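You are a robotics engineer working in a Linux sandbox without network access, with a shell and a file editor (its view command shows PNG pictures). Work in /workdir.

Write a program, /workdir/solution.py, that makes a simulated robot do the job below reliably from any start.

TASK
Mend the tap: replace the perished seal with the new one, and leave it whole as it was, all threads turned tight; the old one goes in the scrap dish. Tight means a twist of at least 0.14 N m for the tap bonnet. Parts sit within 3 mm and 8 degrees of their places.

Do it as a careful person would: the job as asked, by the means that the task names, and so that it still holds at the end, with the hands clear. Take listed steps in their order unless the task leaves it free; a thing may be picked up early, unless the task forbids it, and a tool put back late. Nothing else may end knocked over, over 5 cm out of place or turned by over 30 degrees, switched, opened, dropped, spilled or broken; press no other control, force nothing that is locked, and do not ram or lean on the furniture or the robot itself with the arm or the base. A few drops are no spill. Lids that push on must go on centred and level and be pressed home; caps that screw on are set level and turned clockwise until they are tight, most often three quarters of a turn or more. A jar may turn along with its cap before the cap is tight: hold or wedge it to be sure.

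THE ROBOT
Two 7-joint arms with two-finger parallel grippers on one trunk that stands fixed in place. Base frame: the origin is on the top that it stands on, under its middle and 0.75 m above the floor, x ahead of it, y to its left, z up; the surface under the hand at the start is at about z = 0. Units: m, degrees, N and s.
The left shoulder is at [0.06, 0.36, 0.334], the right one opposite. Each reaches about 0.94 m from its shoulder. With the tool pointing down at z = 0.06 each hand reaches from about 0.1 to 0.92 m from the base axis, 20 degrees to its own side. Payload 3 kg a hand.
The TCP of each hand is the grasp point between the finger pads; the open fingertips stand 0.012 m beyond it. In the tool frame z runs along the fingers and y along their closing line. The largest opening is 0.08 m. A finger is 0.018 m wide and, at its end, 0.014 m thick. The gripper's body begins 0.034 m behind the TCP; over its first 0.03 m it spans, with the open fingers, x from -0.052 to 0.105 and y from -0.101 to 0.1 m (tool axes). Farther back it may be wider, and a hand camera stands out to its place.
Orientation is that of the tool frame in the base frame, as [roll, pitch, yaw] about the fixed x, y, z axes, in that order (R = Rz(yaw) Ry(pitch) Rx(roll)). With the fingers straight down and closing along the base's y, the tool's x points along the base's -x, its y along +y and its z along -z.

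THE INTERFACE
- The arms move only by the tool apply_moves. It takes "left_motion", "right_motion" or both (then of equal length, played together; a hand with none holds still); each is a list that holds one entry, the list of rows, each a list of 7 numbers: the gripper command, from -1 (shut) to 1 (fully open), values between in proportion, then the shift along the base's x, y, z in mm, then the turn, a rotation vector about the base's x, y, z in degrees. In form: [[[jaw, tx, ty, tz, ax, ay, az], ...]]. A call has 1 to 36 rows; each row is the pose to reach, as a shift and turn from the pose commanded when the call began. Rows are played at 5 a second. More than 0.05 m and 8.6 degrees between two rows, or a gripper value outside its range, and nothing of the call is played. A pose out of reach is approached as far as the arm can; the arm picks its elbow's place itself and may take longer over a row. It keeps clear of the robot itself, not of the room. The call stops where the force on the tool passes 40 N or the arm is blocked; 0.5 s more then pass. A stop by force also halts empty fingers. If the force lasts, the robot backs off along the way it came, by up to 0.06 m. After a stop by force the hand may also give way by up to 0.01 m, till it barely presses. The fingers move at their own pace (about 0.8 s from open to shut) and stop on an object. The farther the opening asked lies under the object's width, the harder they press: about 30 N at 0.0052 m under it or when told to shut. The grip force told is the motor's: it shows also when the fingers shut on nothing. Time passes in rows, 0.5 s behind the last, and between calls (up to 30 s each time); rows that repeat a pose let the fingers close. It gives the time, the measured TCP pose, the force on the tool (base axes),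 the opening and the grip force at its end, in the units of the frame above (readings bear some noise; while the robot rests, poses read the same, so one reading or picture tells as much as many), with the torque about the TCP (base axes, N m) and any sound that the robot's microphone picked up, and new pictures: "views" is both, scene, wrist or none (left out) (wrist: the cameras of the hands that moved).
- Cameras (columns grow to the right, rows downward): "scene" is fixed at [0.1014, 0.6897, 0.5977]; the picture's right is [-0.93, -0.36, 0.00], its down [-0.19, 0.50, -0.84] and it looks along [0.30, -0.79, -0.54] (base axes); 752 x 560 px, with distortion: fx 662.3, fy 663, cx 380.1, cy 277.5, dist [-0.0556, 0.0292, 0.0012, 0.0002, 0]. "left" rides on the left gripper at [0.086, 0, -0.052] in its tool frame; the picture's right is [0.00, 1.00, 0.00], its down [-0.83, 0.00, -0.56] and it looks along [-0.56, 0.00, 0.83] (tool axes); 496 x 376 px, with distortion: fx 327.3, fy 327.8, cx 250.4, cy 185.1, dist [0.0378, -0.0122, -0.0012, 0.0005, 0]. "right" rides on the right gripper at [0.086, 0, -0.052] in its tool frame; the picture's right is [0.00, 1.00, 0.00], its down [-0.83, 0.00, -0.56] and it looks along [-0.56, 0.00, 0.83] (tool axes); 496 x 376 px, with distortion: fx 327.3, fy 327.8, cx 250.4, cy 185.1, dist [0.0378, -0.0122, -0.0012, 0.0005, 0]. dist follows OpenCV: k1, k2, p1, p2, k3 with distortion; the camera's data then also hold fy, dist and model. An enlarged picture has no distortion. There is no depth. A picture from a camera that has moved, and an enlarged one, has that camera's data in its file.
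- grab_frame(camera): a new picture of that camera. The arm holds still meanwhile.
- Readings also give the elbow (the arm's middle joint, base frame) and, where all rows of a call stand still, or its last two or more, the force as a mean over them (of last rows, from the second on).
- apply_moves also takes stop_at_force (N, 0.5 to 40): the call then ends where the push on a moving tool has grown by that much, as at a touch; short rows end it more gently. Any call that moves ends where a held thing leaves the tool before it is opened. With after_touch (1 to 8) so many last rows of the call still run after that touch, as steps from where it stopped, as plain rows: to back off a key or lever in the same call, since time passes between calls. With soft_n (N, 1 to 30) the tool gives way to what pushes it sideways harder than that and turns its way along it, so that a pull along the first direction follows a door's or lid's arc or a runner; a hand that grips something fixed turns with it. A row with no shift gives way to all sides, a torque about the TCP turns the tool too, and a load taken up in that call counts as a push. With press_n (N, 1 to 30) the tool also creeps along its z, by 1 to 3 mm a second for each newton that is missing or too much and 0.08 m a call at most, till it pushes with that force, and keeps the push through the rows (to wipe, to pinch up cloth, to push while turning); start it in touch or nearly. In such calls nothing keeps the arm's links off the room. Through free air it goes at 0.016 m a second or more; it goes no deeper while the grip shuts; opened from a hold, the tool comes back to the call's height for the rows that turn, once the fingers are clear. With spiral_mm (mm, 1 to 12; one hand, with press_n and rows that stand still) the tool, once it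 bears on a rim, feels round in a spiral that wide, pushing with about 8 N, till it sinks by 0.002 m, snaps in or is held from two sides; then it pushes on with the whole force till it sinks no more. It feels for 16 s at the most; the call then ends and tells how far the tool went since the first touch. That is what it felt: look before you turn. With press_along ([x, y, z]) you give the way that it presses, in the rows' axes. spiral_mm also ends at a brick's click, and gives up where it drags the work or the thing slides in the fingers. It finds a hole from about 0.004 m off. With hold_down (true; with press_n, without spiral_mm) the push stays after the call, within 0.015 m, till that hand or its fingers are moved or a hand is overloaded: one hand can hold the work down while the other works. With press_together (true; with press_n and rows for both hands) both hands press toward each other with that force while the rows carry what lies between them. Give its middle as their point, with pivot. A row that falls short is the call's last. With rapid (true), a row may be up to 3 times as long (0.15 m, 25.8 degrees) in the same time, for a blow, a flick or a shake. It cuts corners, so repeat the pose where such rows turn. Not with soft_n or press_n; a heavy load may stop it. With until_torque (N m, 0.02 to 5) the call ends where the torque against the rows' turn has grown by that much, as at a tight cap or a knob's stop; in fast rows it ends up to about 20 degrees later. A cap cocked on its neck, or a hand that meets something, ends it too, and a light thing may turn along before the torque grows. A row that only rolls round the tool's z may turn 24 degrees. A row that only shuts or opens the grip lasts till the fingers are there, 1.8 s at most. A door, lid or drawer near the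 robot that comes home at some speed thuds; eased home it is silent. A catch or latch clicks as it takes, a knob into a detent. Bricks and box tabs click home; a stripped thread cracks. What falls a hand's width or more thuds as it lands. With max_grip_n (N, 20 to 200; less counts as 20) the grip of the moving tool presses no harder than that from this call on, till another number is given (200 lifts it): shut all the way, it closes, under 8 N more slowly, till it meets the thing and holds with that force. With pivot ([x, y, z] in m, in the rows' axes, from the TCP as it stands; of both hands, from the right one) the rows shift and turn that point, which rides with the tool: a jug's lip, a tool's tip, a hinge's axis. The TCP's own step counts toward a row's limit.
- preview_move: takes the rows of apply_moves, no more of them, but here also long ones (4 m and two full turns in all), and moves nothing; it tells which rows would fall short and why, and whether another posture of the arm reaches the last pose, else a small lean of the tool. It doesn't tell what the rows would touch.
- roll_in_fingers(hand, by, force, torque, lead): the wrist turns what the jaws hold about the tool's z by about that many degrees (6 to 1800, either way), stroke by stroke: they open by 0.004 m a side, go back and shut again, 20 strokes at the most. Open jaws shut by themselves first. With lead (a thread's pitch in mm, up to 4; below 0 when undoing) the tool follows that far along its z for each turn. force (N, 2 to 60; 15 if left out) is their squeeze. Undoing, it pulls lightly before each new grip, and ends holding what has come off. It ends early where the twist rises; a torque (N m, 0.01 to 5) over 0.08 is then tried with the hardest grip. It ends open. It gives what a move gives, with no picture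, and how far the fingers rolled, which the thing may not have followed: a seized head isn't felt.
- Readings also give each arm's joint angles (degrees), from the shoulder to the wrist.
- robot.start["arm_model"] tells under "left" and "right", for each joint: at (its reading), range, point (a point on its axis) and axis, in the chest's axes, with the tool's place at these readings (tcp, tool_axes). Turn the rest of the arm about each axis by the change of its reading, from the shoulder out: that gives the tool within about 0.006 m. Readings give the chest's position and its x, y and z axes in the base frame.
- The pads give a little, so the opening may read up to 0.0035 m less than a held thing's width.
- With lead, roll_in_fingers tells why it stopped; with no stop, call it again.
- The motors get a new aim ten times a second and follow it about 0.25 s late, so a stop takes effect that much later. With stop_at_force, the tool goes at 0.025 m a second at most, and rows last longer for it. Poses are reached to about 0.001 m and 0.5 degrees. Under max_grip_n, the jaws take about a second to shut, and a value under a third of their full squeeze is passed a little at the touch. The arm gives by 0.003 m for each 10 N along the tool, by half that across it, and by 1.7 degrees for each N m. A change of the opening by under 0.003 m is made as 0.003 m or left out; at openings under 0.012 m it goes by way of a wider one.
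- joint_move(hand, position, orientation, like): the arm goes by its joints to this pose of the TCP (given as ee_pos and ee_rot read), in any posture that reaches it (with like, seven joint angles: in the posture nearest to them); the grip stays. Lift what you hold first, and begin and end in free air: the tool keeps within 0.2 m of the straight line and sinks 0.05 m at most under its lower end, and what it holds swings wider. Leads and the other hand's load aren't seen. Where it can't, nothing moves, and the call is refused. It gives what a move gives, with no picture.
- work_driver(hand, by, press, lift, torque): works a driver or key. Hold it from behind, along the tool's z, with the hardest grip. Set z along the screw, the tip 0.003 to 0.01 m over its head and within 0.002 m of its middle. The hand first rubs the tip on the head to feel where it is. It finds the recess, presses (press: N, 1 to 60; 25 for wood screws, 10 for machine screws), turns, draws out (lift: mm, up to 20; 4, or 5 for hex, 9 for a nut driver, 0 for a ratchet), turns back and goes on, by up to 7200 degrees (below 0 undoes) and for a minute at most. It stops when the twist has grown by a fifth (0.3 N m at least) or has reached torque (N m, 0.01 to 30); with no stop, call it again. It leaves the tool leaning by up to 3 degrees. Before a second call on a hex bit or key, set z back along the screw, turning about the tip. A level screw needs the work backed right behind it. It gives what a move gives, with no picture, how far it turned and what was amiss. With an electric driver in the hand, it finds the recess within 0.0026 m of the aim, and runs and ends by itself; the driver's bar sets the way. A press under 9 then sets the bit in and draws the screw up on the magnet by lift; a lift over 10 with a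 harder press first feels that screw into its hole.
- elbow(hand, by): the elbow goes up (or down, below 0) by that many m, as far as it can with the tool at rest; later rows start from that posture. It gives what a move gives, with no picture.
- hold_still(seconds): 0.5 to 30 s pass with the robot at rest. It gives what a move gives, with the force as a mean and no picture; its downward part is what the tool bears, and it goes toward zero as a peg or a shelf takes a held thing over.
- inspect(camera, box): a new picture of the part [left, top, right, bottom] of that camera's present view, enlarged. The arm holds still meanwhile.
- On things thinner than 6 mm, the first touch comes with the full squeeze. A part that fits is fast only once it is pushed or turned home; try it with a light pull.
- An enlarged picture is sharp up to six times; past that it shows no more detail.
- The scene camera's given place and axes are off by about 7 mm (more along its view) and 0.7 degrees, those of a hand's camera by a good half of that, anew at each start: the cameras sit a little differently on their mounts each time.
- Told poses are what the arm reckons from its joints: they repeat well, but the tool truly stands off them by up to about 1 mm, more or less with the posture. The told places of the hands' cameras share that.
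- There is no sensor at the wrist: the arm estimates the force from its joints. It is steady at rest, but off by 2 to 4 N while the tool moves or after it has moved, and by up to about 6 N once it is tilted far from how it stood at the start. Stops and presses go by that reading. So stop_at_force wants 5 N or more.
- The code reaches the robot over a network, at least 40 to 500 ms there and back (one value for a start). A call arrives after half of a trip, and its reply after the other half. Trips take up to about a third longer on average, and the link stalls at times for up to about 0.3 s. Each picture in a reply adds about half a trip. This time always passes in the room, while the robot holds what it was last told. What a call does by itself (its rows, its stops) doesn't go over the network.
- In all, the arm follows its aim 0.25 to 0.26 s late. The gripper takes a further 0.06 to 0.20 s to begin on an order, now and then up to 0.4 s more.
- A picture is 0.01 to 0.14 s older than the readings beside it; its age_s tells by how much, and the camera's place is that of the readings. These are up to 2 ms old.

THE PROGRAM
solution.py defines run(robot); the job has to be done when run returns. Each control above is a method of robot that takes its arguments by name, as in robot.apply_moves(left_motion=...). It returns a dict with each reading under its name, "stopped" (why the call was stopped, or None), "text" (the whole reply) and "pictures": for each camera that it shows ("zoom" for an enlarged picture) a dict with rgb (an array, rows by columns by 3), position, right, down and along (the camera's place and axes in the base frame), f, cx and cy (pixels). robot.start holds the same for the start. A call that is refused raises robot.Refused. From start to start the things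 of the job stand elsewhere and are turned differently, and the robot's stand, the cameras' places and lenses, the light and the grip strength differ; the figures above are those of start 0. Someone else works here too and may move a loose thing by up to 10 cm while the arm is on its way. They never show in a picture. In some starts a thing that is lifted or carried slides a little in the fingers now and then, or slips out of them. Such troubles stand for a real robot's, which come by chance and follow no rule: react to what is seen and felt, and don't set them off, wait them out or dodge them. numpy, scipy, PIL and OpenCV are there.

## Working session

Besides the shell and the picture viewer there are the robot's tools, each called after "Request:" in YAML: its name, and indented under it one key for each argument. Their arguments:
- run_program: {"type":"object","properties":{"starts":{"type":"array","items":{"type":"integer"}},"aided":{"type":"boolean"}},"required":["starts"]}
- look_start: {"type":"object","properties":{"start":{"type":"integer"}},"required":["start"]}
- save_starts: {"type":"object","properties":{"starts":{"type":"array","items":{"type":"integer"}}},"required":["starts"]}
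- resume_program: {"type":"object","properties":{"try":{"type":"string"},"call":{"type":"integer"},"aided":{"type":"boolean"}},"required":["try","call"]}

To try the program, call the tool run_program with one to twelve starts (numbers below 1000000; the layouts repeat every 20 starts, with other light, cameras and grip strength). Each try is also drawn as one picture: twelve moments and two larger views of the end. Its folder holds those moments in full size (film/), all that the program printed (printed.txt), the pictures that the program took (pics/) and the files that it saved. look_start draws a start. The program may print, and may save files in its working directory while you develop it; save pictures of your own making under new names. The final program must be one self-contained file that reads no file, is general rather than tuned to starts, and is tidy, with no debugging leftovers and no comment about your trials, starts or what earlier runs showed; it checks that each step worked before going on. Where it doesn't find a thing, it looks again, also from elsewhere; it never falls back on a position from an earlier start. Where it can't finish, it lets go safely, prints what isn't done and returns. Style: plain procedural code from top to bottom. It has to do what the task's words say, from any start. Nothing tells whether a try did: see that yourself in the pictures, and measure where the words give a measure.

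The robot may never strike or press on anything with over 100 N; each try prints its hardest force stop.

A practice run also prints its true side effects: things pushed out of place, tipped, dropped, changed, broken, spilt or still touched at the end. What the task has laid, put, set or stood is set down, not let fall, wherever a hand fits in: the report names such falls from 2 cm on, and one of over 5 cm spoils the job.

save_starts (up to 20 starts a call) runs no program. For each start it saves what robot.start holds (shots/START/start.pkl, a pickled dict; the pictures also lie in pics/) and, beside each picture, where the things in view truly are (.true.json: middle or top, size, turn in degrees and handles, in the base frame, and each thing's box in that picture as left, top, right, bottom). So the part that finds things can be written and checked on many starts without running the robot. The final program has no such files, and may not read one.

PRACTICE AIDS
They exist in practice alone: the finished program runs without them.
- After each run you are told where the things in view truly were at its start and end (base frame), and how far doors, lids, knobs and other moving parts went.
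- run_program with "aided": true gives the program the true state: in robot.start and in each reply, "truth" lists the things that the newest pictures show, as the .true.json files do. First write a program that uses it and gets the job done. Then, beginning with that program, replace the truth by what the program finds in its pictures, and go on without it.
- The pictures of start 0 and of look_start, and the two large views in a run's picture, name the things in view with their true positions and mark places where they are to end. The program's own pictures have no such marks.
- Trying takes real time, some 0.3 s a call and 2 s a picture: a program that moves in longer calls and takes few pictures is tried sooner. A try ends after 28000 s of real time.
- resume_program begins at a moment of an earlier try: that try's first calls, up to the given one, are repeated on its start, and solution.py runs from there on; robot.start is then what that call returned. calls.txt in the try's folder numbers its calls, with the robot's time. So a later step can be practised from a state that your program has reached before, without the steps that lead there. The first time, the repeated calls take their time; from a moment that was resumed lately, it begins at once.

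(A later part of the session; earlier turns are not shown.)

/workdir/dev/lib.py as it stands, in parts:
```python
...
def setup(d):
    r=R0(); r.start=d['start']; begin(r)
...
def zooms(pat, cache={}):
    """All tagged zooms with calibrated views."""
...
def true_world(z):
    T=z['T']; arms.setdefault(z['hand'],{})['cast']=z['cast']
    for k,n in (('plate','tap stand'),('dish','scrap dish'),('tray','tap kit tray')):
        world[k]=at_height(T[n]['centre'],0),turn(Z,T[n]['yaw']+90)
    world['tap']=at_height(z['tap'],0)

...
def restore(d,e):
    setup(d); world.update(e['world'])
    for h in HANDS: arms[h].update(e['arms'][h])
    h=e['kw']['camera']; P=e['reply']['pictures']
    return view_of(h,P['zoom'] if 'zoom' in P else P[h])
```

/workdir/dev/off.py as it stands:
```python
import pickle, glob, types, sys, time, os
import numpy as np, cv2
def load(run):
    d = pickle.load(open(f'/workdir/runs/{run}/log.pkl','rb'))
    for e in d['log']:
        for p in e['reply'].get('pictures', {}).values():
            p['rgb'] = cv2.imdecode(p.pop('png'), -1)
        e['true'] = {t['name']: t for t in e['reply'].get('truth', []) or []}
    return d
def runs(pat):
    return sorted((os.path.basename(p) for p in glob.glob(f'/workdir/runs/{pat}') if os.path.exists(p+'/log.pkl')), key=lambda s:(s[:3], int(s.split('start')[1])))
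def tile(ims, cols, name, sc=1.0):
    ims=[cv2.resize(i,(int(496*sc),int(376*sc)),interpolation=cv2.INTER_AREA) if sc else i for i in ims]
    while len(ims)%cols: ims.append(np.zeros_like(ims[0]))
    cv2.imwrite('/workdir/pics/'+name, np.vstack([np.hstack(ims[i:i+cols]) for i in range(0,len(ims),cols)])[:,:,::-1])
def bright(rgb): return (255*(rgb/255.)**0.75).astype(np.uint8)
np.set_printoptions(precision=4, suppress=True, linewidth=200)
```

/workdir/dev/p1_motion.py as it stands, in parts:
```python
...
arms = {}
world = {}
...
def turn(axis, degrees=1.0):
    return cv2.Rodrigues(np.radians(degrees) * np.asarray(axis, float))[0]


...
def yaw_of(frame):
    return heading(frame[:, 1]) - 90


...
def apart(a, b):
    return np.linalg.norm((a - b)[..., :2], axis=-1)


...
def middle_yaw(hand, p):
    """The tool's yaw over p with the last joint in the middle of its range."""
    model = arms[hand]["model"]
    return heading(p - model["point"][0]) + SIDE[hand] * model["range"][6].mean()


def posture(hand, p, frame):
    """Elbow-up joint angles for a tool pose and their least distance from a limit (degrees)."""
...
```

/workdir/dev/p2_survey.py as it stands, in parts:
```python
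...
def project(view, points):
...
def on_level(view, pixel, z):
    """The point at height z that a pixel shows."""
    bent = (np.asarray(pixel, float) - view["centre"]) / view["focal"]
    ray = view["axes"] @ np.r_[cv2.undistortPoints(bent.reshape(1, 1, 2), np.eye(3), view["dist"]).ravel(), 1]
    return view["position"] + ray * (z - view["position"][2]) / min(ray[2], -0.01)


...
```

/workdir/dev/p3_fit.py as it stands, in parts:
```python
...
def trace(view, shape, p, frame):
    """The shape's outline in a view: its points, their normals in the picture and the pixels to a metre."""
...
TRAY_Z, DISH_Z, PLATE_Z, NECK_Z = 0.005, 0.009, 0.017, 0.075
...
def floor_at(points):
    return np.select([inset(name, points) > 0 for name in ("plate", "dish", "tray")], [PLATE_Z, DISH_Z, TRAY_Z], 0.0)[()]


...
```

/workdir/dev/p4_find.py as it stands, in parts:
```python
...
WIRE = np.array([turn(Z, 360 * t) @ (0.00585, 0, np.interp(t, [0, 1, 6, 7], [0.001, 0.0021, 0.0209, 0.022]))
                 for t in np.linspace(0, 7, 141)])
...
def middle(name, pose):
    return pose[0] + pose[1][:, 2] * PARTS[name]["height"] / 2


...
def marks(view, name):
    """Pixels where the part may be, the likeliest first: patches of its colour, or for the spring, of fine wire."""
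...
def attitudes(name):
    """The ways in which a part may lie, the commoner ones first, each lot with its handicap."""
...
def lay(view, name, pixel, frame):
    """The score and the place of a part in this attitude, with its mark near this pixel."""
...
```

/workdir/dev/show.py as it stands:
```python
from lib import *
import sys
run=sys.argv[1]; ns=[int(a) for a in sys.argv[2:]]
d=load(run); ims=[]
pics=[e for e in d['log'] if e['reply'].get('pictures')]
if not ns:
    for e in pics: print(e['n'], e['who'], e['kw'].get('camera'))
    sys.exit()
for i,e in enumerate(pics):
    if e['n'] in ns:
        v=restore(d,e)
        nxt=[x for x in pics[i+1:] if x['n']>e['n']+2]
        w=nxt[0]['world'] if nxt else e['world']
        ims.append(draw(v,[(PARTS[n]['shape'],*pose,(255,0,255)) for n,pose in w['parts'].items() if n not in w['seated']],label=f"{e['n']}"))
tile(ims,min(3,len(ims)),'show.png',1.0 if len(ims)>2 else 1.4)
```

```bash
cd /workdir; cat > dev/sum.sh <<'EOF'
for r in "$@"; do echo "== $r"; grep -E "^(   n|Trouble|Not|The|FAULT|   !)" $r/trace.txt | grep -vE "n (plate|dish|spot|wound [0-9]{3}\.|tap 0.[4-9][0-9]* \[ ?-?0\.[0-9]* +-?0\.)|n (spring|bonnet|... seal) 0.24$|thud" | sed -E "s/^   n //; s/ +/ /g; s/'//g" | uniq | cut -c1-110 | tr '\n' '|' | cut -c1-${W:-2600}; echo; done
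EOF
sh dev/sum.sh runs/026_start4 runs/026_start7 runs/026_start3 runs/026_start2; grep -n "FAULT" runs/026_start4/trace.txt
```

```text
== runs/026_start4
tap 0.53 [4.5 2.35]|plan left (straight, 0) 0.19 0.49 tray|plan left (straight, 0) 0.12 0.49 tray|set [-0.3 -0.6 0.3]|bonnet 0.62|plan left (straight, 0) 0.19 0.87 tray|seated 0.81|plan left (straight, 0) 0.19 0.87 tray|FAULT spring [0.3829, -0.0056, 0.1361]|Trouble: the spring slipped out of the fingers|spring 0.38|spring 0.25|plan right (straight, 0) 0.84 0.07 dish|tap 0.61 [-1.86 0.68]|seated 0.61 1.0 0.67 0.12|plan right (straight, 0) 0.24 0.07 dish|set [ 0.28 0.37 -0.5 ]|old seal 0.61|plan left (straight, 0) 0.89 0.07 tap|new seal 0.65|plan left (straight, 0) 0.36 0.07 tap|tap 0.58 [1.52 0.27]|insert 0 0 [-0.22 -0.02 0. ]|seated 0.62 0.0 0.54 0.0|plan left (slanting, 40) 1.36 6.4 tray|spring 0.49|plan left (slanting, 40) 1.39 6.4 tray| ! [left hand out of reach, approached as far as the arm can: row 24 (row 24: joint 1, 7 at its end (1 is at t|Trouble: the left hand did not get through|spring 0.31|spring 0.25|spring 0.28|spring 0.26|plan left (slanting, 40) 1.37 6.48 tray|spring 0.46|plan left (slanting, 40) 1.35 6.48 tray| ! [left hand out of reach, approached as far as the arm can: row 10 (row 10: joint 1, 7 at its end (1 is at t|Trouble: the left hand did not get through|spring 0.25|spring 0.35|spring 0.26|spring 0.25|plan left (slanting, 40) 1.36 6.41 tray|spring 0.45|plan left (slanting, 40) 1.34 6.41 tray| ! [left hand out of reach, approached as far as the arm can: row 10 (row 10: joint 1, 7 at its end (1 is at t|Trouble: the left hand did not get through|spring 0.25|plan left (slanting, 40) 1.37 6.45 tray|spring 0.47|plan left (slanting, 40) 1.39 6.45 tray| ! [left hand out of reach, approached as far as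 the arm can: row 10 (row 10: joint 1, 7 at its end (1 is at t|Trouble: the left hand did not get through|spring 0.32|spring 0.25|spring 0.27|spring 0.26|spring 0.31|spring 0.25|plan left (slanting, -20) 1.43 6.37 tray|spring 0.64|plan right (slanting, 20) 1.81 6.14 tray|FAULT spring [0.3701, 0.0104, 0.0948]|Trouble: the spring slipped out of the fingers|spring 0.25|spring 0.26|spring 0.25|Trouble: no hand fits round the spring|seated 0.05|spring 0.25|plan left (slanting, 20) 1.05 6.18 tray|spring 0.29|Trouble: the spring is not where it was|seated 0.048|spring 0.25|spring 0.26|spring 0.25|spring 0.26|Trouble: no hand fits round the spring|seated 0.05|spring 0.25|spring 0.28|spring 0.26|spring 0.25|spring 0.27|Trouble: no hand fits round the spring|seated 0.06|plan right (loose, -33) 9.99 13.43 tray|Trouble: the spring is not where it was|seated 0.05|spring 0.26|spring 0.25|Trouble: no hand fits round the spring|seated 0.06|spring 0.25|spring

== runs/026_start7
tap 0.55 [3.83 0.94]|plan left (straight, 0) 0.33 0.81 tray|plan left (straight, 0) 0.23 0.81 tray|FAULT bonnet [0.2722, -0.0287, 0.2129]|Trouble: the bonnet slipped out of the fingers|bonnet 0.52|plan left (straight, 0) 0.3 0.84 tray|bonnet 0.48|plan left (straight, 0) 0.22 0.84 tray|FAULT bonnet [0.2701, -0.0665, 0.1931]|Trouble: the bonnet slipped out of the fingers|bonnet 0.42|plan left (straight, 0) 0.28 0.82 tray|bonnet 0.3|plan left (straight, 0) 0.21 0.82 tray|set [ 0.1 -0.1 2.9]|bonnet 0.63|plan left (straight, 0) 0.3 1.1 tray|seated 0.88|plan left (straight, 0) 0.3 1.1 tray|set [ 0.1 -0.1 -0.3]|spring 0.76|plan right (straight, 0) 0.97 0.1 dish|seated 0.59 1.0 0.54 0.12|plan right (straight, 0) 0.37 0.1 dish|set [ 0.02 -0.67 -0.1 ]|old seal 0.63|plan left (straight, 0) 0.95 0.2 tap|new seal 0.68|plan left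 (straight, 0) 0.35 0.2 tap|FAULT new seal [0.2068, -0.1305, 0.0987]|Trouble: the new seal slipped out of the fingers|new seal 0.71|plan left (straight, 0) 0.37 0.23 tap|new seal 0.66|plan left (straight, 0) 0.28 0.23 tap|insert 0 0 [ 0.11 -0.14 -0.1 ]|seated 0.56 0.0 0.5 0.0|plan right (straight, 0) 0.81 0.38 tap|spring 0.73|plan right (straight, 0) 0.2 0.38 tap|insert 0 0 [ 0.4 0.48 -0.4 ]|seated 0.49|plan left (straight, 0) 0.86 0.19 tap|bonnet 0.59|plan left (straight, 0) 0.27 0.19 tap|hold 0.47 [-0.43 0.12 -0.3 ]|insert 0 0 [ 0.13 -0.36 5. ]|hold 0.45 [-0.07 -0.02 0.09]|insert 1.5 0 [-0.39 -1.4 0.31]|wound 1084.9 0.4|The tap is mended.|

== runs/026_start3
tap 0.56 [ 4.17 -0.97]|plan right (straight, 0) 0.36 0.56 tray|plan right (straight, 0) 0.28 0.57 tray|set [-0.6 0.3 0.4]|bonnet 0.57|plan right (straight, 0) 0.37 1.95 tray|seated 0.81|plan right (straight, 0) 0.37 1.94 tray|FAULT spring [0.1643, 0.1124, 0.1399]|Trouble: the spring slipped out of the fingers|spring 0.26|spring 0.25|spring 0.71|plan right (straight, 0) 0.3 0.76 dish|seated 0.57 1.0 0.62 0.12|plan right (straight, 0) 0.3 0.76 dish|set [0.2 0.77 0.2 ]|old seal 0.71|plan left (straight, 0) 0.98 0.32 tap|new seal 0.67|plan left (straight, 0) 0.45 0.32 tap|insert 0 0 [ 0.5 -0.24 0. ]|seated 0.53 0.0 0.5 0.0|plan right (straight, 0) 1.16 0.34 tap|spring 0.78|plan right (straight, 0) 0.49 0.34 tap|insert 0 0 [ 0.61 0.63 -0.3 ]|seated 0.48|plan right (straight, 0) 0.1 0.25 tap|bonnet 0.59|plan right (straight, 0) 0.08 0.25 tap|hold 0.47 [0.27 0.06 0.05]|insert 0 0 [0.14 0.34 0.75]|wound 1085.1 0.4|The tap is mended.|

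== runs/026_start2
tap 0.55 [-1.56 2.01]|plan left (straight, 0) 0.33 0.66 tray|plan left (straight, 0) 0.25 0.68 tray|FAULT bonnet [0.2718, -0.1514, 0.1612]|Trouble: the bonnet slipped out of the fingers|bonnet 0.56|plan left (straight, 0) 0.33 1.96 tray|seated 0.84|plan left (straight, 0) 0.33 1.93 tray|FAULT spring [0.244, -0.0154, 0.1536]|Trouble: the spring slipped out of the fingers|seated 0.81|plan left (straight, 0) 0.36 1.92 tray|seated 0.87|plan left (straight, 0) 0.33 1.93 tray|FAULT spring [0.2433, -0.0155, 0.1679]|Trouble: the spring slipped out of the fingers|seated 0.85|plan left (straight, 0) 0.39 1.97 tray|seated 0.81|plan left (straight, 0) 0.33 1.95 tray|set [ 0.2 -0. -0.1]|spring 0.83|plan right (straight, 0) 1.03 0.25 dish|seated 0.62 1.0 0.62 0.12|plan right (straight, 0) 0.43 0.25 dish|set [-0.03 0.45 -0.2 ]|old seal 0.6|plan left (slanting, -20) 1.22 7.95 tray|new seal 0.66|plan left (slanting, -20) 0.48 7.94 tray|set [ 0. -0.3 -0.2]|new seal 0.65|plan left (straight, 0) 0.19 0.23 tap|new seal 0.66|plan left (straight, 0) 0.19 0.23 tap|insert 0 0 [ 0.03 0.05 -0.5 ]|seated 0.65 0.0 0.58 0.0|plan left (straight, 0) 0.48 0.3 tap|spring 0.81|plan left (straight, 0) 0.45 0.3 tap|insert 0 0 [-0.25 -0.21 -0.7 ]|seated 0.4|plan left (straight, 0) 0.21 0.22 tap|bonnet 0.59|plan left (straight, 0) 0.13 0.22 tap|hold 0.51 [ 0.71 0.08 -1.63]|insert 0 0 [-0.17 0.39 0.93]|wound 1023.5 -0.04|wound 1085.2 0.49|The tap is mended.|

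81:FAULT spring [0.3829, -0.0056, 0.1361]
496:FAULT spring [0.3701, 0.0104, 0.0948]
```

```bash
cd /workdir; grep -B6 -A3 "out of reach" runs/026_start4/trace.txt | cut -c1-330 | head -24; grep -n "look_at/zoom" runs/026_start4/trace.txt | cut -d' ' -f1 | cut -d'#' -f2 | tr '\n' ' '; sed -n 81,100p runs/026_start4/trace.txt | cut -c1-150;  sed -n 496,512p runs/026_start4/trace.txt | cut -c1-150
```

```text
#116 227s bring/look_at/travel/apply_moves l [0.3804, -0.0074, 0.1277] [-179.9, 0.0, -150.0] F [-0.5, 1.0, 1.6] Tz -0.18 o 0.06 0.1 j [19, 12, 29, 140, -12, 30, 87] 
#117 bring/look_at/zoom inspect left
   n spring 0.49
   n plan left ('slanting', 40) 1.39 6.4 tray
#118 237s bring/pick/travel/apply_moves l [0.3754, 0.0117, 0.2399] [179.9, -26.3, 21.4] F [0.0, 0.1, -0.5] Tz -0.07 o 0.0291 0.1 j [22, -8, 31, 144, -33, 41, -80] 
#119 243s bring/pick/travel/apply_moves l [0.3738, 0.0213, 0.12] [179.6, -40.1, -74.9] F [0.3, -2.3, -0.5] Tz -0.06 o 0.0291 0.0 j [164, -28, -132, 159, -24, -27, -208] 
   ! ['left hand out of reach, approached as far as the arm can: row 24 (row 24: joint 1, 7 at its end (1 is at the shoulder); short by 0.026 m and 0.0 degrees)']
Trouble: the left hand did not get through
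#120 244s bring/let_go/release/jaws/apply_moves l [0.3736, 0.0213, 0.12] [179.6, -40.0, -74.8] F [0.4, -2.3, -0.6] Tz -0.05 o 0.0291 0.1 j [164, -28, -132, 159, -23, -27, -208] 
#121 245s bring/let_go/release/shift/go/apply_moves l [0.3659, 0.0493, 0.1544] [179.6, -39.9, -74.8] F [-0.4, -2.0, -1.4] Tz 0.07 o 0.0291 0.1 j [143, -22, -118, 164, -36, -22, -199] 
--
#180 318s bring/look_at/travel/apply_moves l [0.3804, -0.0068, 0.1273] [179.9, 0.2, -150.0] F [-1.1, -1.0, -0.1] Tz -0.07 o 0.0597 0.0 j [130, 56, -80, 134, 70, 60, 34] 
#181 bring/look_at/zoom inspect left
   n spring 0.46
   n plan left ('slanting', 40) 1.35 6.48 tray
#182 328s bring/pick/travel/apply_moves l [0.3753, 0.0107, 0.2404] [-179.9, -26.4, 21.2] F [-1.2, -0.5, 0.8] Tz -0.21 o 0.0296 0.1 j [160, 27, -105, 146, 0, 35, -104] 
#183 331s bring/pick/travel/apply_moves l [0.3748, 0.0143, 0.2391] [-179.9, -33.9, -30.6] F [-1.0, -1.4, 0.4] Tz 0.06 o 0.0296 0.0 j [164, 27, -101, 154, 69, 7, -209] 
   ! ['left hand out of reach, approached as far as the arm can: row 10 (row 10: joint 1, 7 at its end (1 is at the shoulder); short by 0.002 m and 6.0 degrees)']
Trouble: the left hand did not get through
#184 340s bring/seek/survey/apply_moves l [0.3751, 0.1704, 0.5303] [-179.8, -29.6, 180.0] F [-1.7, -1.5, -1.5] Tz -0.11 o 0.0796 0.1 j [101, 59, -126, 98, 37, 143, -25] 
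#185 343s bring/seek/survey/apply_moves r [0.3747, -0.1698, 0.5304] [-179.7, -30.1, 179.9] F [2.1, -0.3, 0.6] Tz -0.17 o 0.08 0.0 j [11, -15, 11, 104, 14, 119, 24] 
--
#217 375s bring/look_at/travel/apply_moves l [0.3805, -0.0063, 0.1278] [179.9, 0.3, -150.1] F [-0.1, 0.5, 0.6] Tz 0.06 o 0.0597 0.1 j [130, 56, -80, 134, 70, 60, 34] 
#218 bring/look_at/zoom inspect left
9 11 56 58 86 99 102 115 117 181 218 293 343 506 508 733 FAULT spring [0.3829, -0.0056, 0.1361]
Trouble: the spring slipped out of the fingers
#66 123s bring/let_go/release/jaws/apply_moves l [0.3829, -0.0056, 0.136] [-179.9, -0.2, 115.2] F [-0.5, -1.6, -0.2] Tz -0.02 o 0.016 0.0 j [22, 11, 2
#67 125s bring/let_go/release/shift/go/apply_moves l [0.3837, -0.0057, 0.1813] [-179.9, -0.1, 115.2] F [-1.6, 0.1, -1.0] Tz 0.0 o 0.016 0.0 j [20, 4, 
#68 130s bring/seek/survey/apply_moves l [0.4502, 0.2004, 0.5305] [179.9, -29.9, 180.0] F [-0.7, -0.8, -1.7] Tz -0.09 o 0.08 0.1 j [5, -4, 12, 92, 10,
#69 133s bring/seek/survey/apply_moves r [0.4498, -0.1995, 0.5299] [-179.8, -30.2, 179.8] F [0.6, 0.3, 0.9] Tz -0.04 o 0.08 0.1 j [8, -4, 9, 92, 10, 1
#70 bring/seek/survey/wide grab_frame left
#71 bring/seek/survey/wide grab_frame right
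   n plate 0.69
   n dish 0.68
#72 bring/seek/candidates/zoom inspect left
#73 bring/seek/zoom inspect left
#74 bring/seek/zoom inspect right
   n spring 0.24
#75 bring/seek/zoom inspect left
#76 bring/seek/zoom inspect right
   n spring 0.38
#77 bring/seek/zoom inspect left
#78 bring/seek/zoom inspect right
   n spring 0.24
FAULT spring [0.3701, 0.0104, 0.0948]
Trouble: the spring slipped out of the fingers
#351 545s bring/let_go/release/jaws/apply_moves r [0.3701, 0.0105, 0.0948] [-180.0, -20.1, -60.1] F [1.3, -2.0, -0.5] Tz -0.08 o 0.016 0.2 j [39, 19, 
#352 547s bring/let_go/release/shift/go/apply_moves r [0.3622, 0.0241, 0.137] [-179.9, -20.1, -60.1] F [1.1, -1.0, -0.3] Tz -0.21 o 0.016 0.0 j [39, 1
#353 553s bring/seek/survey/apply_moves r [0.3754, -0.1697, 0.5299] [179.9, -29.8, -179.9] F [2.3, 0.2, 0.8] Tz -0.24 o 0.0796 0.1 j [19, -15, 3, 104,
#354 556s bring/seek/survey/apply_moves l [0.3749, 0.1697, 0.5305] [179.8, -29.7, -180.0] F [-1.8, -0.3, -1.1] Tz -0.1 o 0.0798 0.1 j [112, 47, -124, 
#355 bring/seek/survey/wide grab_frame left
#356 bring/seek/survey/wide grab_frame right
   n plate 0.72
   n dish 0.65
#357 bring/seek/candidates/zoom inspect left
#358 bring/seek/zoom inspect left
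#359 bring/seek/zoom inspect right
   n spring 0.25
#360 bring/seek/zoom inspect left
#361 bring/seek/zoom inspect right
   n spring 0.25
```

```bash
cd /workdir/dev; export OMP_NUM_THREADS=1 OPENBLAS_NUM_THREADS=1; python show.py 026_start4 72 75 76 115 117 343 357 360 361; python - <<'EOF'
from lib import *
d=load('022_start16'); setup(d); print(arms['left']['model']['range'].T, arms['right']['model']['range'].T)
for p,rot in (([0.3754, 0.0117, 0.2399],[179.9, -26.3, 21.4]),([0.3748, 0.0143, 0.2391],[-179.9, -33.9, -30.6]),([0.3738, 0.0213, 0.24],[179.6, -40.1, -74.9]),([0.3738, 0.0213, 0.12],[179.6, -40.1, -74.9]),([0.3738, 0.0213, 0.06],[179.6, -40.1, -74.9])):
    f=Rotation.from_euler('xyz',rot,degrees=True).as_matrix(); print(yaw_of(f), middle_yaw('left',np.array(p)), posture('left',np.array(p),f))
EOF
grep -A3 "^#119" ../runs/026_start4/trace.txt | head -1; python - <<'EOF'
from lib import *
d=load('026_start4')
print([ (e['n'],e['reply']['left_elbow']) for e in d['log'] if e['n'] in (116,118,119,121,122,180,182,184)])
EOF
```

```text
[[-164.  -99. -164.    6. -164.  -33. -209.]
 [ 164.   99.  164.  174.  164.  179.  119.]] [[-164.  -99. -164.    6. -164.  -33. -209.]
 [ 164.   99.  164.  174.  164.  179.  119.]]
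-158.64430715523963 -92.83786262616358 (array([ 54.4857,  -7.1659,  -0.775 , 143.8882, -38.965 ,  42.9785, -75.9657]), np.float64(30.11184937452083))
-210.5442254500864 -92.6785006375328 (array([  37.7786,  -10.5851,    2.5395,  154.7236,  -64.9055,    5.6027, -106.8845]), np.float64(19.27639839641722))
-255.1576519010778 -92.18539921022753 (array([ 51.5518, -12.0559,  -0.7961, 153.3131,  85.1369,  15.5585,  75.9994]), np.float64(20.686892334446895))
-255.1576519010778 -92.18539921022753 (array([ 42.7067,   8.466 ,   5.5538, 145.657 , 122.0968,  19.6365,  34.74  ]), np.float64(28.34304222637971))
-255.1576519010778 -92.18539921022753 (array([ 36.2783,  19.2259,   9.7029, 141.4305, 133.2123,  22.5778,  19.139 ]), np.float64(30.787677419651487))
#119 243s bring/pick/travel/apply_moves l [0.3738, 0.0213, 0.12] [179.6, -40.1, -74.9] F [0.3, -2.3, -0.5] Tz -0.06 o 0.0291 0.0 j [164, -28, -132, 159, -24, -27, -208] 
[(116, [0.1779, 0.2779, 0.627]), (118, [0.0649, 0.3121, 0.657]), (119, [0.2671, 0.3572, 0.587]), (121, [0.2269, 0.394, 0.612]), (122, [-0.0938, 0.1333, 0.511]), (180, [-0.049, 0.1, 0.4989]), (182, [-0.029, 0.244, 0.626]), (184, [0.0778, 0.106, 0.5378])]
```

View /workdir/pics/show.png

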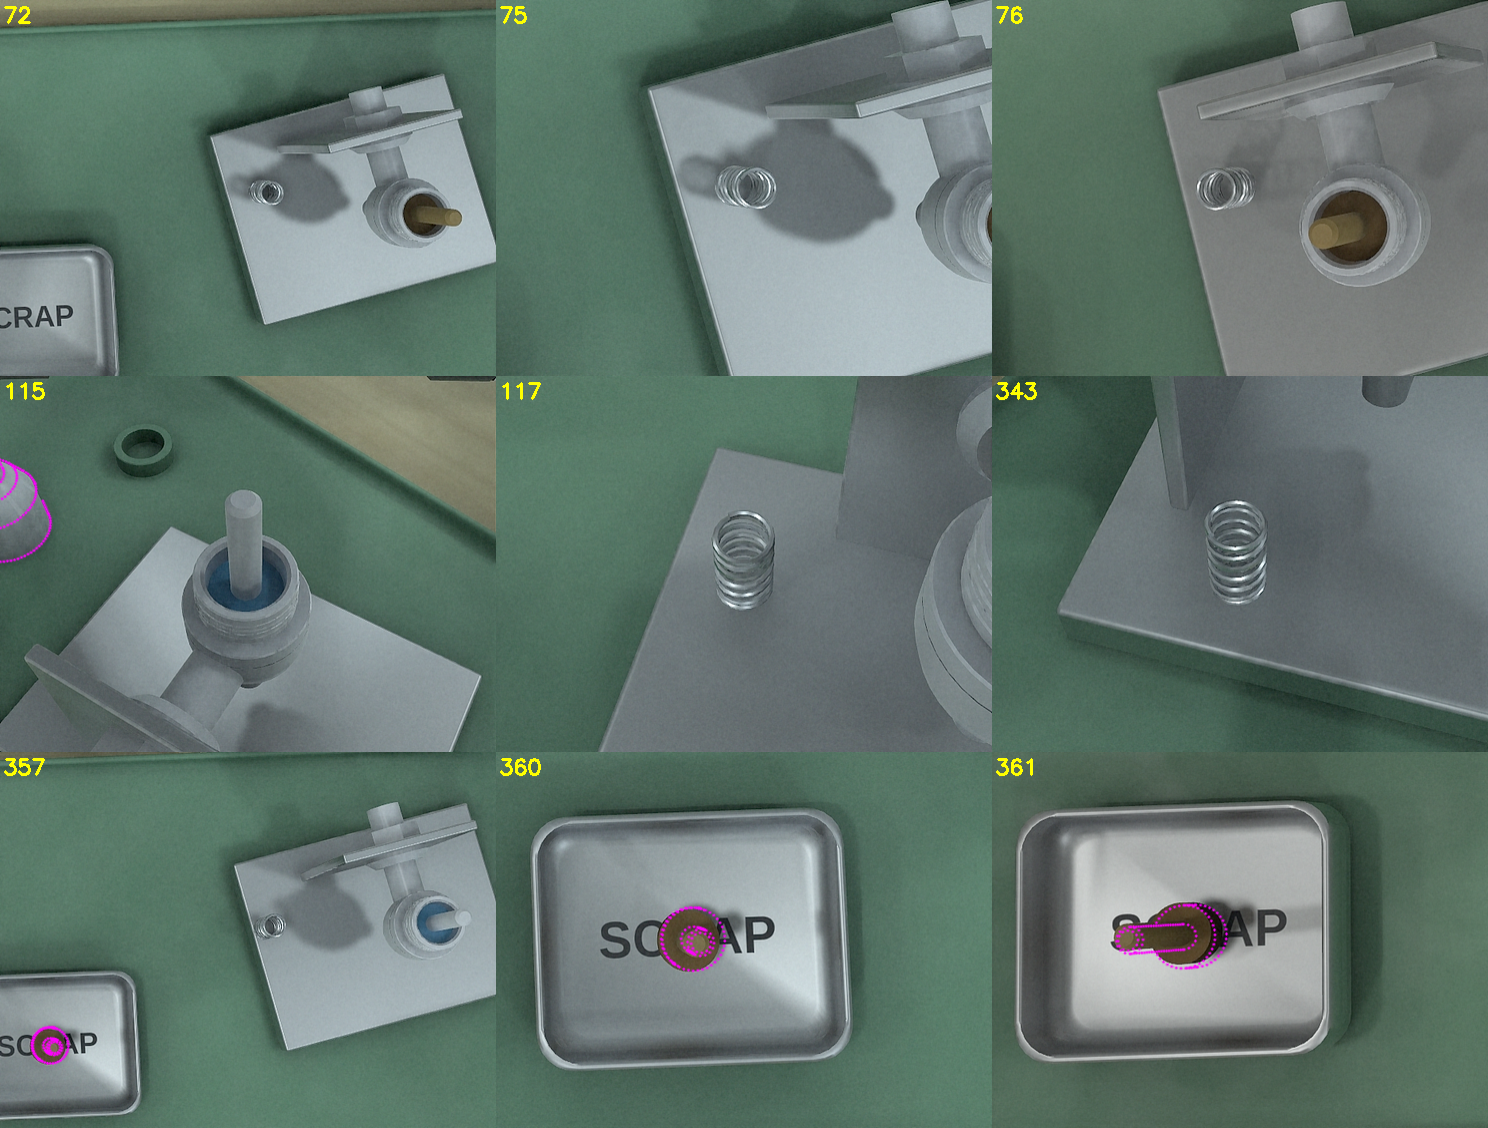

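```bash
cd /workdir/dev; export OMP_NUM_THREADS=1 OPENBLAS_NUM_THREADS=1; cat > mkspring.py <<'EOF'
from lib import *
import copy
out=[]
def add(run,n,who,view,t,w):
    v={k:view[k] for k in ('hand','tool','dist','focal','centre','position','axes')}; v['png']=cv2.imencode('.png',view['rgb'])[1]
    out.append(dict(run=run,n=n,who=who,view=v,t=t,world=copy.deepcopy(w),cast=arms[view['hand']].get('cast',(0,0))))
for z in zooms('011_*'):
    if 'tap spring' in z['T'] and z['tap'] is not None:
        true_world(z); add(z['run'],z['n'],z['tag'],z['view'],z['T']['tap spring'],dict(world))
for r in runs('017_*')+runs('022_*')+runs('026_*'):
    d=load(r); t=None
    for e in d['log']:
        t=e['true'].get('tap spring',t if 'zoom' not in e['reply'].get('pictures',{}) else t)
        if 'zoom' in e['reply'].get('pictures',{}) and e['world'] and ('seek' in e['who'] or 'look_at' in e['who']):
            add(r,e['n'],e['who'],restore(d,e),t,e['world'])
pickle.dump(out,open('/tmp/spring.pkl','wb')); print(len(out)); print(out[0]['t'],out[0]['who'], out[-1]['t'])
import collections; print(collections.Counter(o['who'] for o in out))
EOF
python mkspring.py
```

```text
1320
{'name': 'tap spring', 'centre': [0.363, 0.018, 0.024], 'size': [0.014, 0.014, 0.022], 'yaw': 9.0, 'tilt': 90, 'foot_top_z': [0.015, 0.033]} tile spring {'name': 'tap spring', 'centre': [0.354, 0.078, 0.098], 'size': [0.014, 0.014, 0.022], 'yaw': -110.0, 'tilt': 0, 'foot_top_z': [0.087, 0.109]}
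Counter({'bring/seek/zoom': 680, 'bring/look_at/zoom': 305, 'bring/seek/candidates/zoom': 146, 'get_bearings/look_at/zoom': 25, 'tile spring': 24, 'far bonnet': 24, 'far spring': 24, 'far old seal': 24, 'far new seal': 24, 'near bonnet': 12, 'near new seal': 12, 'near old seal': 11, 'near spring': 9})
```

```bash
cd /workdir/dev; export OMP_NUM_THREADS=1 OPENBLAS_NUM_THREADS=1; cat > t19.py <<'EOF'
from lib import *
D=pickle.load(open('/tmp/spring.pkl','rb'))
def V(o):
    v=dict(o['view']); v['rgb']=cv2.imdecode(v['png'],-1); world.update(o['world']); arms.setdefault(v['hand'],{})['cast']=o['cast']; return v
if not os.path.exists('/tmp/spring_cases.pkl'):
    P,N=[],[]; seen=set()
    for i,o in enumerate(D):
        if 'tile' in o['who'] or 'candidates' in o['who'] or 'bearings' in o['who'] or o['t'] is None: continue
        v=V(o); c=np.array(o['t']['centre']); px=project(v,c); h,w=v['rgb'].shape[:2]; far=v['position'][2]>0.4
        if c[2]<0.06 and abs(px[0]-w/2)<w*.3 and abs(px[1]-h/2)<h*.3:
            key=(o['run'],tuple(c),tuple(np.round(v['position'],1)))
            if key not in seen: seen.add(key); P.append((i,px,far))
        for m in marks(v,'spring')[:1]:
            if np.linalg.norm(m-px)>0.035*v['focal'][0]/np.linalg.norm(c-v['position']):
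                key=(o['run'],tuple(np.round(on_level(v,m,.02)*50)),tuple(np.round(v['position'],1)))
                if key not in seen: seen.add(key); N.append((i,m,far))
    pickle.dump((P,N),open('/tmp/spring_cases.pkl','wb'))
P,N=pickle.load(open('/tmp/spring_cases.pkl','rb'))
def best(v,px):
    out=[]
    for hc,frames in attitudes('spring')[:2]:
        out.append(max(((*lay(v,'spring',px,f),f) for f in frames),key=lambda x:x[0]))
    return out
def evaluate(verbose=False, nskip=4):
    rng=np.random.default_rng(0); R={}
    k=0
    for i,px,far in P:
        o=D[i]; v=V(o); c=np.array(o['t']['centre']); fl=floor_at(c); up=o['t']['tilt']<30 or o['t']['tilt']>150
        if fl==TRAY_Z and up and not far:
            k+=1
            if k%4: continue
        b=best(v,px+rng.normal(0,4,2)); w=max(b,key=lambda x:x[0]); err=1000*apart(middle('spring',w[1:]),c)
        R.setdefault(('far' if far else 'near','green' if fl==TRAY_Z else 'grey','up' if up else 'lying'),[]).append((round(100*b[0][0]),round(100*b[1][0]),round(float(err),1)))
    for key,val in sorted(R.items()): print(*key,' '.join(f'{a}/{b}:{e}' for a,b,e in val[:16]))
    for f in (True,False):
        S=np.array([[x[0] for x in best(V(D[i]),px)]+[i] for i,px,far in [n for n in N if n[2]==f][::nskip//2 if f else nskip]])
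        print('neg','far' if f else 'near',len(S),np.sort(S[:,0])[-5:].round(2),np.sort(S[:,1])[-5:].round(2),S[np.argsort(S[:,:2].max(1))[-4:],2])
if __name__=='__main__':
    print(len(P),len(N)); t=time.time(); evaluate(); print(time.time()-t)
EOF
python t19.py
```

```text
112 359
far green lying 16/59:0.8 15/53:4.2 18/60:2.5 14/53:1.8 15/60:1.4 19/44:4.0 22/63:4.8 22/56:3.1
far green up 68/28:1.0 65/26:2.3 58/29:6.3 66/25:1.7 69/25:2.8 67/36:1.4 76/29:2.4 66/35:0.6 76/42:1.3 67/28:1.4 68/34:1.3 70/24:1.8 72/36:4.4 75/27:1.2 74/27:1.0 64/37:2.7
far grey lying 15/38:0.9 16/49:0.5 19/36:4.3 20/22:33.3 22/42:3.3 17/46:3.2 24/49:2.3 17/30:4.1 21/54:0.3 19/32:4.3
far grey up 27/23:2.2 31/19:1.6 29/27:4.0 43/36:0.8 30/20:2.1 32/27:0.3 18/21:5.6 16/26:3.0 15/19:2.1 20/28:2.3
near green lying 22/54:1.2 16/37:1.1 16/27:4.2 13/26:3.1 12/23:14.6 17/67:0.5
near green up 78/40:0.8 82/39:0.7 79/37:0.9 78/45:0.3 78/34:0.5 69/63:0.1 74/30:0.5 84/46:1.2 76/38:0.7 77/35:1.0 80/45:0.4
near grey lying 15/15:59.7 14/47:0.7 13/21:2.0
near grey up 47/20:0.4 49/25:0.6 66/37:0.4 45/29:0.1
neg far 97 [0.24 0.24 0.25 0.25 0.29] [0.26 0.27 0.28 0.29 0.3 ] [115. 400.  47. 875.]
neg near 42 [0.18 0.19 0.21 0.21 0.25] [0.25 0.25 0.26 0.27 0.3 ] [185. 122. 526. 341.]
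57.28471565246582
```

```bash
cd /workdir/dev; export OMP_NUM_THREADS=1 OPENBLAS_NUM_THREADS=1; cat > t20.py <<'EOF'
import lib, t19
from t19 import *
K,WE,S1,S2,S3,TH=[float(a) for a in sys.argv[1:7]]; MODE=sys.argv[7]
def grain(image, scale):
    """Where fine lines run in an image, and which way."""
    image = cv2.GaussianBlur(image, (0, 0), max(S1*1e-3 * scale,0.6))
    if MODE=='g':
        gx, gy = (cv2.Sobel(image, -1, *order) * 0.001 * scale / 8 for order in ((1, 0), (0, 1)))
        t=np.dstack([gx * gx + gy * gy, gx * gx - gy * gy, 2 * gx * gy])
    else:
        xx, yy, xy = (cv2.Sobel(image, -1, *order) * (0.001 * scale)**2 / 4 for order in ((2, 0), (0, 2), (1,1)))
        t=np.dstack([xx*xx+yy*yy+2*xy*xy, xx*xx-yy*yy, 2*xy*(xx+yy)])
    t = cv2.GaussianBlur(t, (0, 0), S2*1e-3 * scale)
    t = t / (t[..., :1] + K ** 2) * (WE, 1, 1)
    if S3: t = t - cv2.GaussianBlur(t,(0,0),S3*1e-3*scale)*0.7
    return t.astype(np.float32)
def match_wire(view, p, frame, slack):
    scale = view["focal"][0] / max((p - view["position"]) @ view["axes"][:, 2], 0.05)
    if "wire" not in view:
        view["wire"] = grain(np.log(view["rgb"][..., ::2].astype(np.float32).mean(2) + 30), scale)
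    centre, half, reach = p + 0.011 * frame[:, 2], int(0.016 * scale), int(slack * scale)
    pixel = project(view, centre)
    patch = cv2.getRectSubPix(view["wire"], (2 * (half + reach) + 1,) * 2, np.clip(pixel, 0, 1000).tolist())
    best = (0, p)
    for spin in range(0, 360, 90):
        drawn = np.zeros((2 * half + 1,) * 2, np.uint8)
        path = project(view, p + WIRE @ (frame @ turn(Z, spin)).T) - pixel + half
        cv2.polylines(drawn, [np.round(16 * path).astype(np.int32)], False, 255, max(1, round(TH*1e-3 * scale)), cv2.LINE_AA, 4)
        _, score, _, corner = cv2.minMaxLoc(cv2.matchTemplate(patch, grain(drawn / np.float32(500), scale), cv2.TM_CCOEFF_NORMED))
        if score > best[0]:
            best = score, p + on_level(view, pixel + corner - reach, centre[2]) - centre
    return best
lib.match_wire=match_wire
t=time.time(); evaluate(); print(sys.argv[1:],time.time()-t)
EOF
(python t20.py 0.15 1 0.25 0.5 0 0.8 g > /tmp/a.txt & python t20.py 0.35 1 0.3 0.5 0 0.8 h > /tmp/b.txt; wait); cat /tmp/a.txt /tmp/b.txt
```

```text
far green lying 42/86:0.4 43/83:3.7 28/64:1.2 21/64:4.1 23/74:1.4 32/72:2.0 42/83:4.9 30/70:2.8
far green up 83/65:1.0 79/61:1.8 83/63:6.1 77/56:1.8 83/53:2.6 91/70:1.6 81/56:2.4 90/68:0.3 89/66:1.0 76/59:1.5 91/75:1.3 93/45:1.8 90/76:4.4 88/47:1.7 82/51:1.0 88/71:2.4
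far grey lying 46/76:0.9 40/83:0.2 27/55:4.5 21/26:19.7 36/64:3.1 33/73:3.4 31/71:2.3 26/73:3.8 44/68:0.6 45/48:4.4
far grey up 74/59:2.3 63/38:2.2 70/52:1.6 58/52:0.7 82/58:2.1 71/57:0.8 53/44:3.2 52/47:0.9 61/47:2.3 67/56:1.5
near green lying 36/81:0.8 52/69:0.7 13/39:4.4 16/69:1.1 15/62:0.3 32/82:0.6
near green up 87/82:0.8 92/84:0.7 89/81:1.1 87/82:0.1 91/80:0.5 73/73:0.1 91/82:0.3 92/84:1.2 92/85:0.7 88/80:0.9 88/83:0.3
near grey lying 24/24:52.1 35/73:0.4 22/21:5.1
near grey up 47/32:0.4 81/67:0.4 87/79:0.6 75/71:9.1
neg far 97 [0.42 0.43 0.44 0.46 0.48] [0.55 0.55 0.61 0.62 0.65] [1181. 1273.  779.  633.]
neg near 42 [0.32 0.34 0.35 0.37 0.38] [0.41 0.42 0.42 0.44 0.45] [273. 202. 330. 315.]
['0.15', '1', '0.25', '0.5', '0', '0.8', 'g'] 60.95701575279236
far green lying 47/91:0.4 50/88:3.7 33/74:1.5 22/71:3.5 25/80:1.7 33/76:2.0 44/88:4.9 31/79:2.4
far green up 88/67:1.0 80/63:1.8 88/63:6.1 78/59:1.8 82/54:2.6 92/70:1.6 78/57:2.4 92/69:0.3 91/67:1.0 78/59:1.3 92/73:1.3 92/46:1.8 91/76:4.4 90/47:1.7 84/53:1.0 92/70:2.4
far grey lying 50/86:0.9 47/88:0.2 31/66:3.9 24/34:32.2 34/76:3.0 36/83:4.0 35/85:2.3 27/85:3.5 48/78:0.4 52/54:4.1
far grey up 85/64:2.3 70/39:2.2 85/57:1.2 71/56:0.8 91/62:2.1 79/58:0.8 61/48:2.9 58/50:1.2 71/52:2.1 80/53:1.7
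near green lying 37/88:1.0 59/77:0.9 15/49:3.8 15/78:1.2 15/70:0.4 35/86:0.6
near green up 89/84:0.5 93/86:0.7 91/84:1.1 89/84:0.1 92/82:0.6 77/77:0.1 92/84:0.5 93/86:1.2 93/87:0.7 89/82:0.9 90/85:0.3
near grey lying 25/25:54.0 36/82:0.4 18/26:53.3
near grey up 51/33:0.4 86/71:0.4 90/82:0.3 81/77:0.7
neg far 97 [0.48 0.49 0.49 0.51 0.52] [0.58 0.59 0.62 0.63 0.65] [ 665. 1273.  633.  779.]
neg near 42 [0.39 0.41 0.43 0.43 0.47] [0.47 0.5  0.51 0.53 0.54] [315. 202.  39. 330.]
['0.35', '1', '0.3', '0.5', '0', '0.8', 'h'] 61.096705198287964
```

```bash
cd /workdir/dev; export OMP_NUM_THREADS=1 OPENBLAS_NUM_THREADS=1; cat > t21.py <<'EOF'
from t19 import *
ims=[]
for i,px,far in P:
    o=D[i]; v=V(o); c=np.array(o['t']['centre']); fl=floor_at(c); up=o['t']['tilt']<30 or o['t']['tilt']>150
    if (not far and (not up or fl!=TRAY_Z)): ims.append((i,px))
ims+= [(i,px) for i,px,f in N if i in (665,1273,633,779,330)]
out=[]
for i,px in ims:
    v=V(D[i]); im=bright(cv2.getRectSubPix(v['rgb'],(200,200),tuple(map(float,px)))); im=cv2.resize(im,(250,250))[::-1,::-1].copy(); cv2.putText(im,str(i),(3,20),0,0.7,(255,255,0),2); out.append(im)
tile(out,6,'show.png',0)
EOF
python t21.py
```

```text
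(no output)
```

View /workdir/pics/show.png

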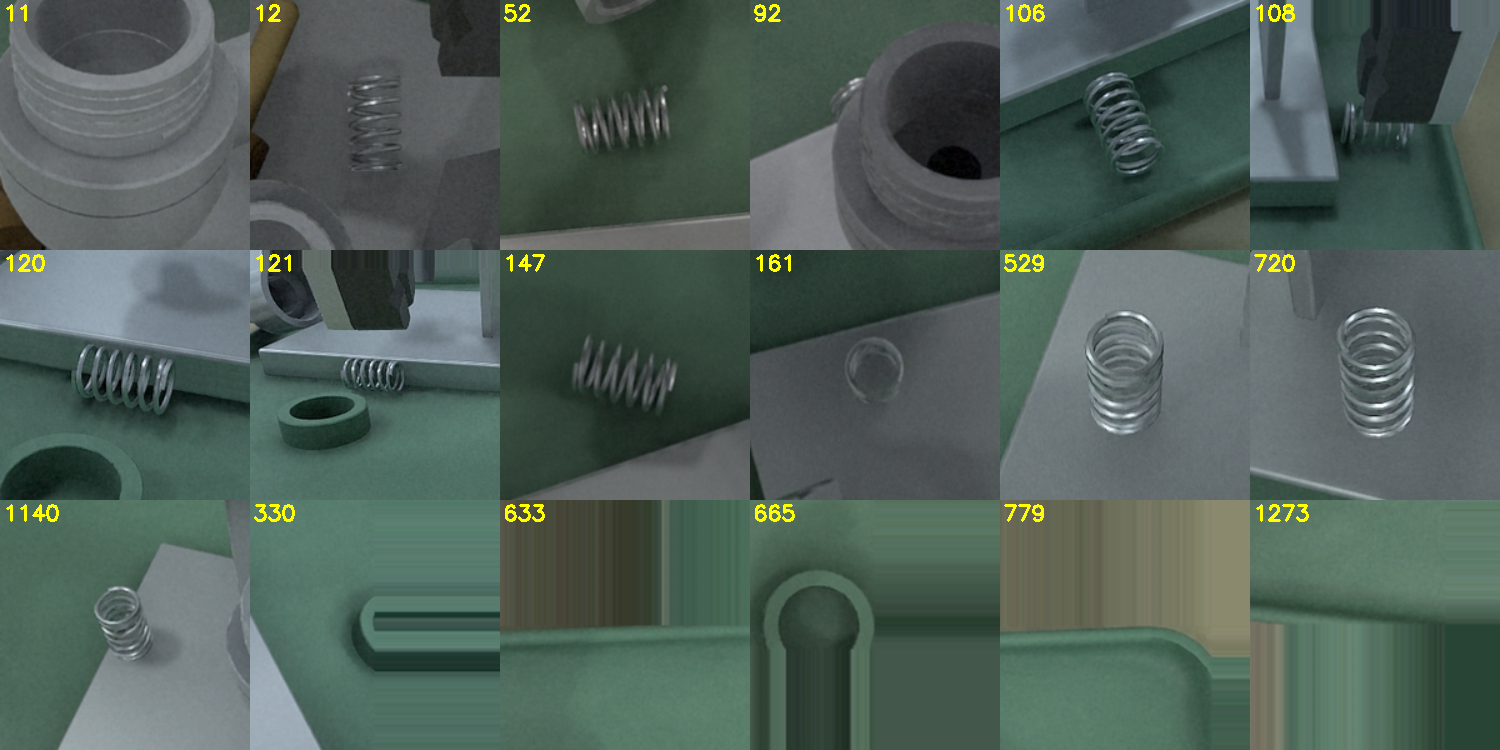

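```bash
cd /workdir/dev; export OMP_NUM_THREADS=1 OPENBLAS_NUM_THREADS=1; sed -i 's/    return t.astype(np.float32)/    return np.pad(t[1:-1, 1:-1], ((1, 1), (1, 1), (0, 0))).astype(np.float32)/; s/range(0, 360, 90)/range(0, 360, 60)/' t20.py; (python t20.py 0.35 1 0.3 0.5 0 0.8 h > /tmp/a.txt & python t20.py 0.25 0.8 0.35 0.3 0 0.8 h > /tmp/b.txt; wait); cat /tmp/a.txt /tmp/b.txt
```

```text
far green lying 48/91:0.5 50/88:3.7 33/74:1.5 22/71:3.5 25/80:1.7 33/76:2.0 44/88:5.1 31/79:2.6
far green up 88/67:1.0 81/63:1.8 88/64:6.1 78/59:1.8 82/54:2.6 93/71:1.6 78/57:2.4 92/69:0.2 91/67:1.0 78/59:1.3 93/74:1.3 92/46:1.8 91/76:4.4 90/47:1.7 84/53:1.0 92/71:2.4
far grey lying 50/86:0.9 47/88:0.2 31/67:4.2 24/34:32.2 34/76:2.8 36/83:3.4 36/85:2.3 27/85:3.5 48/79:1.7 52/54:4.1
far grey up 85/65:2.3 70/39:2.2 85/57:1.2 71/56:0.8 91/63:2.1 79/58:0.8 61/49:2.9 58/50:1.2 72/53:2.1 80/54:1.7
near green lying 37/88:1.0 59/77:0.9 16/49:3.8 15/78:0.9 15/70:0.3 35/86:0.7
near green up 89/84:0.5 93/86:0.5 91/84:1.1 89/84:0.2 92/83:0.5 77/77:0.1 92/84:0.5 93/86:1.1 93/87:0.7 89/82:0.9 90/85:0.3
near grey lying 25/26:53.8 36/82:0.4 18/27:53.0
near grey up 51/34:0.4 86/71:0.2 89/82:0.6 81/77:0.7
neg far 97 [0.47 0.47 0.48 0.49 0.49] [0.46 0.46 0.51 0.51 0.52] [584. 490. 532. 519.]
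neg near 42 [0.39 0.4  0.41 0.44 0.48] [0.43 0.44 0.46 0.5  0.51] [1318.  273.  315.  202.]
['0.35', '1', '0.3', '0.5', '0', '0.8', 'h'] 100.2087390422821
far green lying 41/87:0.5 43/83:3.7 27/68:1.5 20/65:3.5 19/75:1.8 28/74:2.0 37/83:4.7 27/73:2.6
far green up 85/60:1.0 77/55:1.8 85/57:6.1 75/52:1.8 78/47:2.6 90/65:1.6 75/50:2.4 89/63:0.3 88/63:1.0 75/53:1.3 91/69:1.3 89/38:1.8 89/71:4.4 87/40:1.7 81/46:1.0 89/65:2.4
far grey lying 42/79:0.9 39/83:0.2 24/58:3.9 21/30:32.2 25/67:5.1 28/76:3.4 27/76:2.3 19/78:3.5 40/70:1.7 46/50:4.1
far grey up 81/58:2.3 68/33:2.2 79/52:1.6 65/50:0.8 87/56:2.1 75/52:0.8 55/42:2.9 54/44:1.2 66/46:2.1 75/49:1.5
near green lying 31/83:1.2 52/71:0.9 14/42:8.1 12/71:1.6 12/64:0.3 30/81:0.5
near green up 86/77:0.5 91/81:0.7 87/78:1.1 86/78:0.1 90/77:0.5 74/74:0.1 90/79:0.5 90/80:1.1 91/82:0.7 86/76:0.9 88/79:0.3
near grey lying 24/23:57.9 30/74:0.4 17/24:53.6
near grey up 50/29:0.4 82/64:0.4 86/75:0.6 78/71:9.1
neg far 97 [0.39 0.39 0.42 0.43 0.45] [0.39 0.39 0.42 0.43 0.44] [532. 369. 490. 584.]
neg near 42 [0.32 0.33 0.35 0.36 0.4 ] [0.37 0.37 0.4  0.4  0.44] [1318.  273.  315.  202.]
['0.25', '0.8', '0.35', '0.3', '0', '0.8', 'h'] 100.13394403457642
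```

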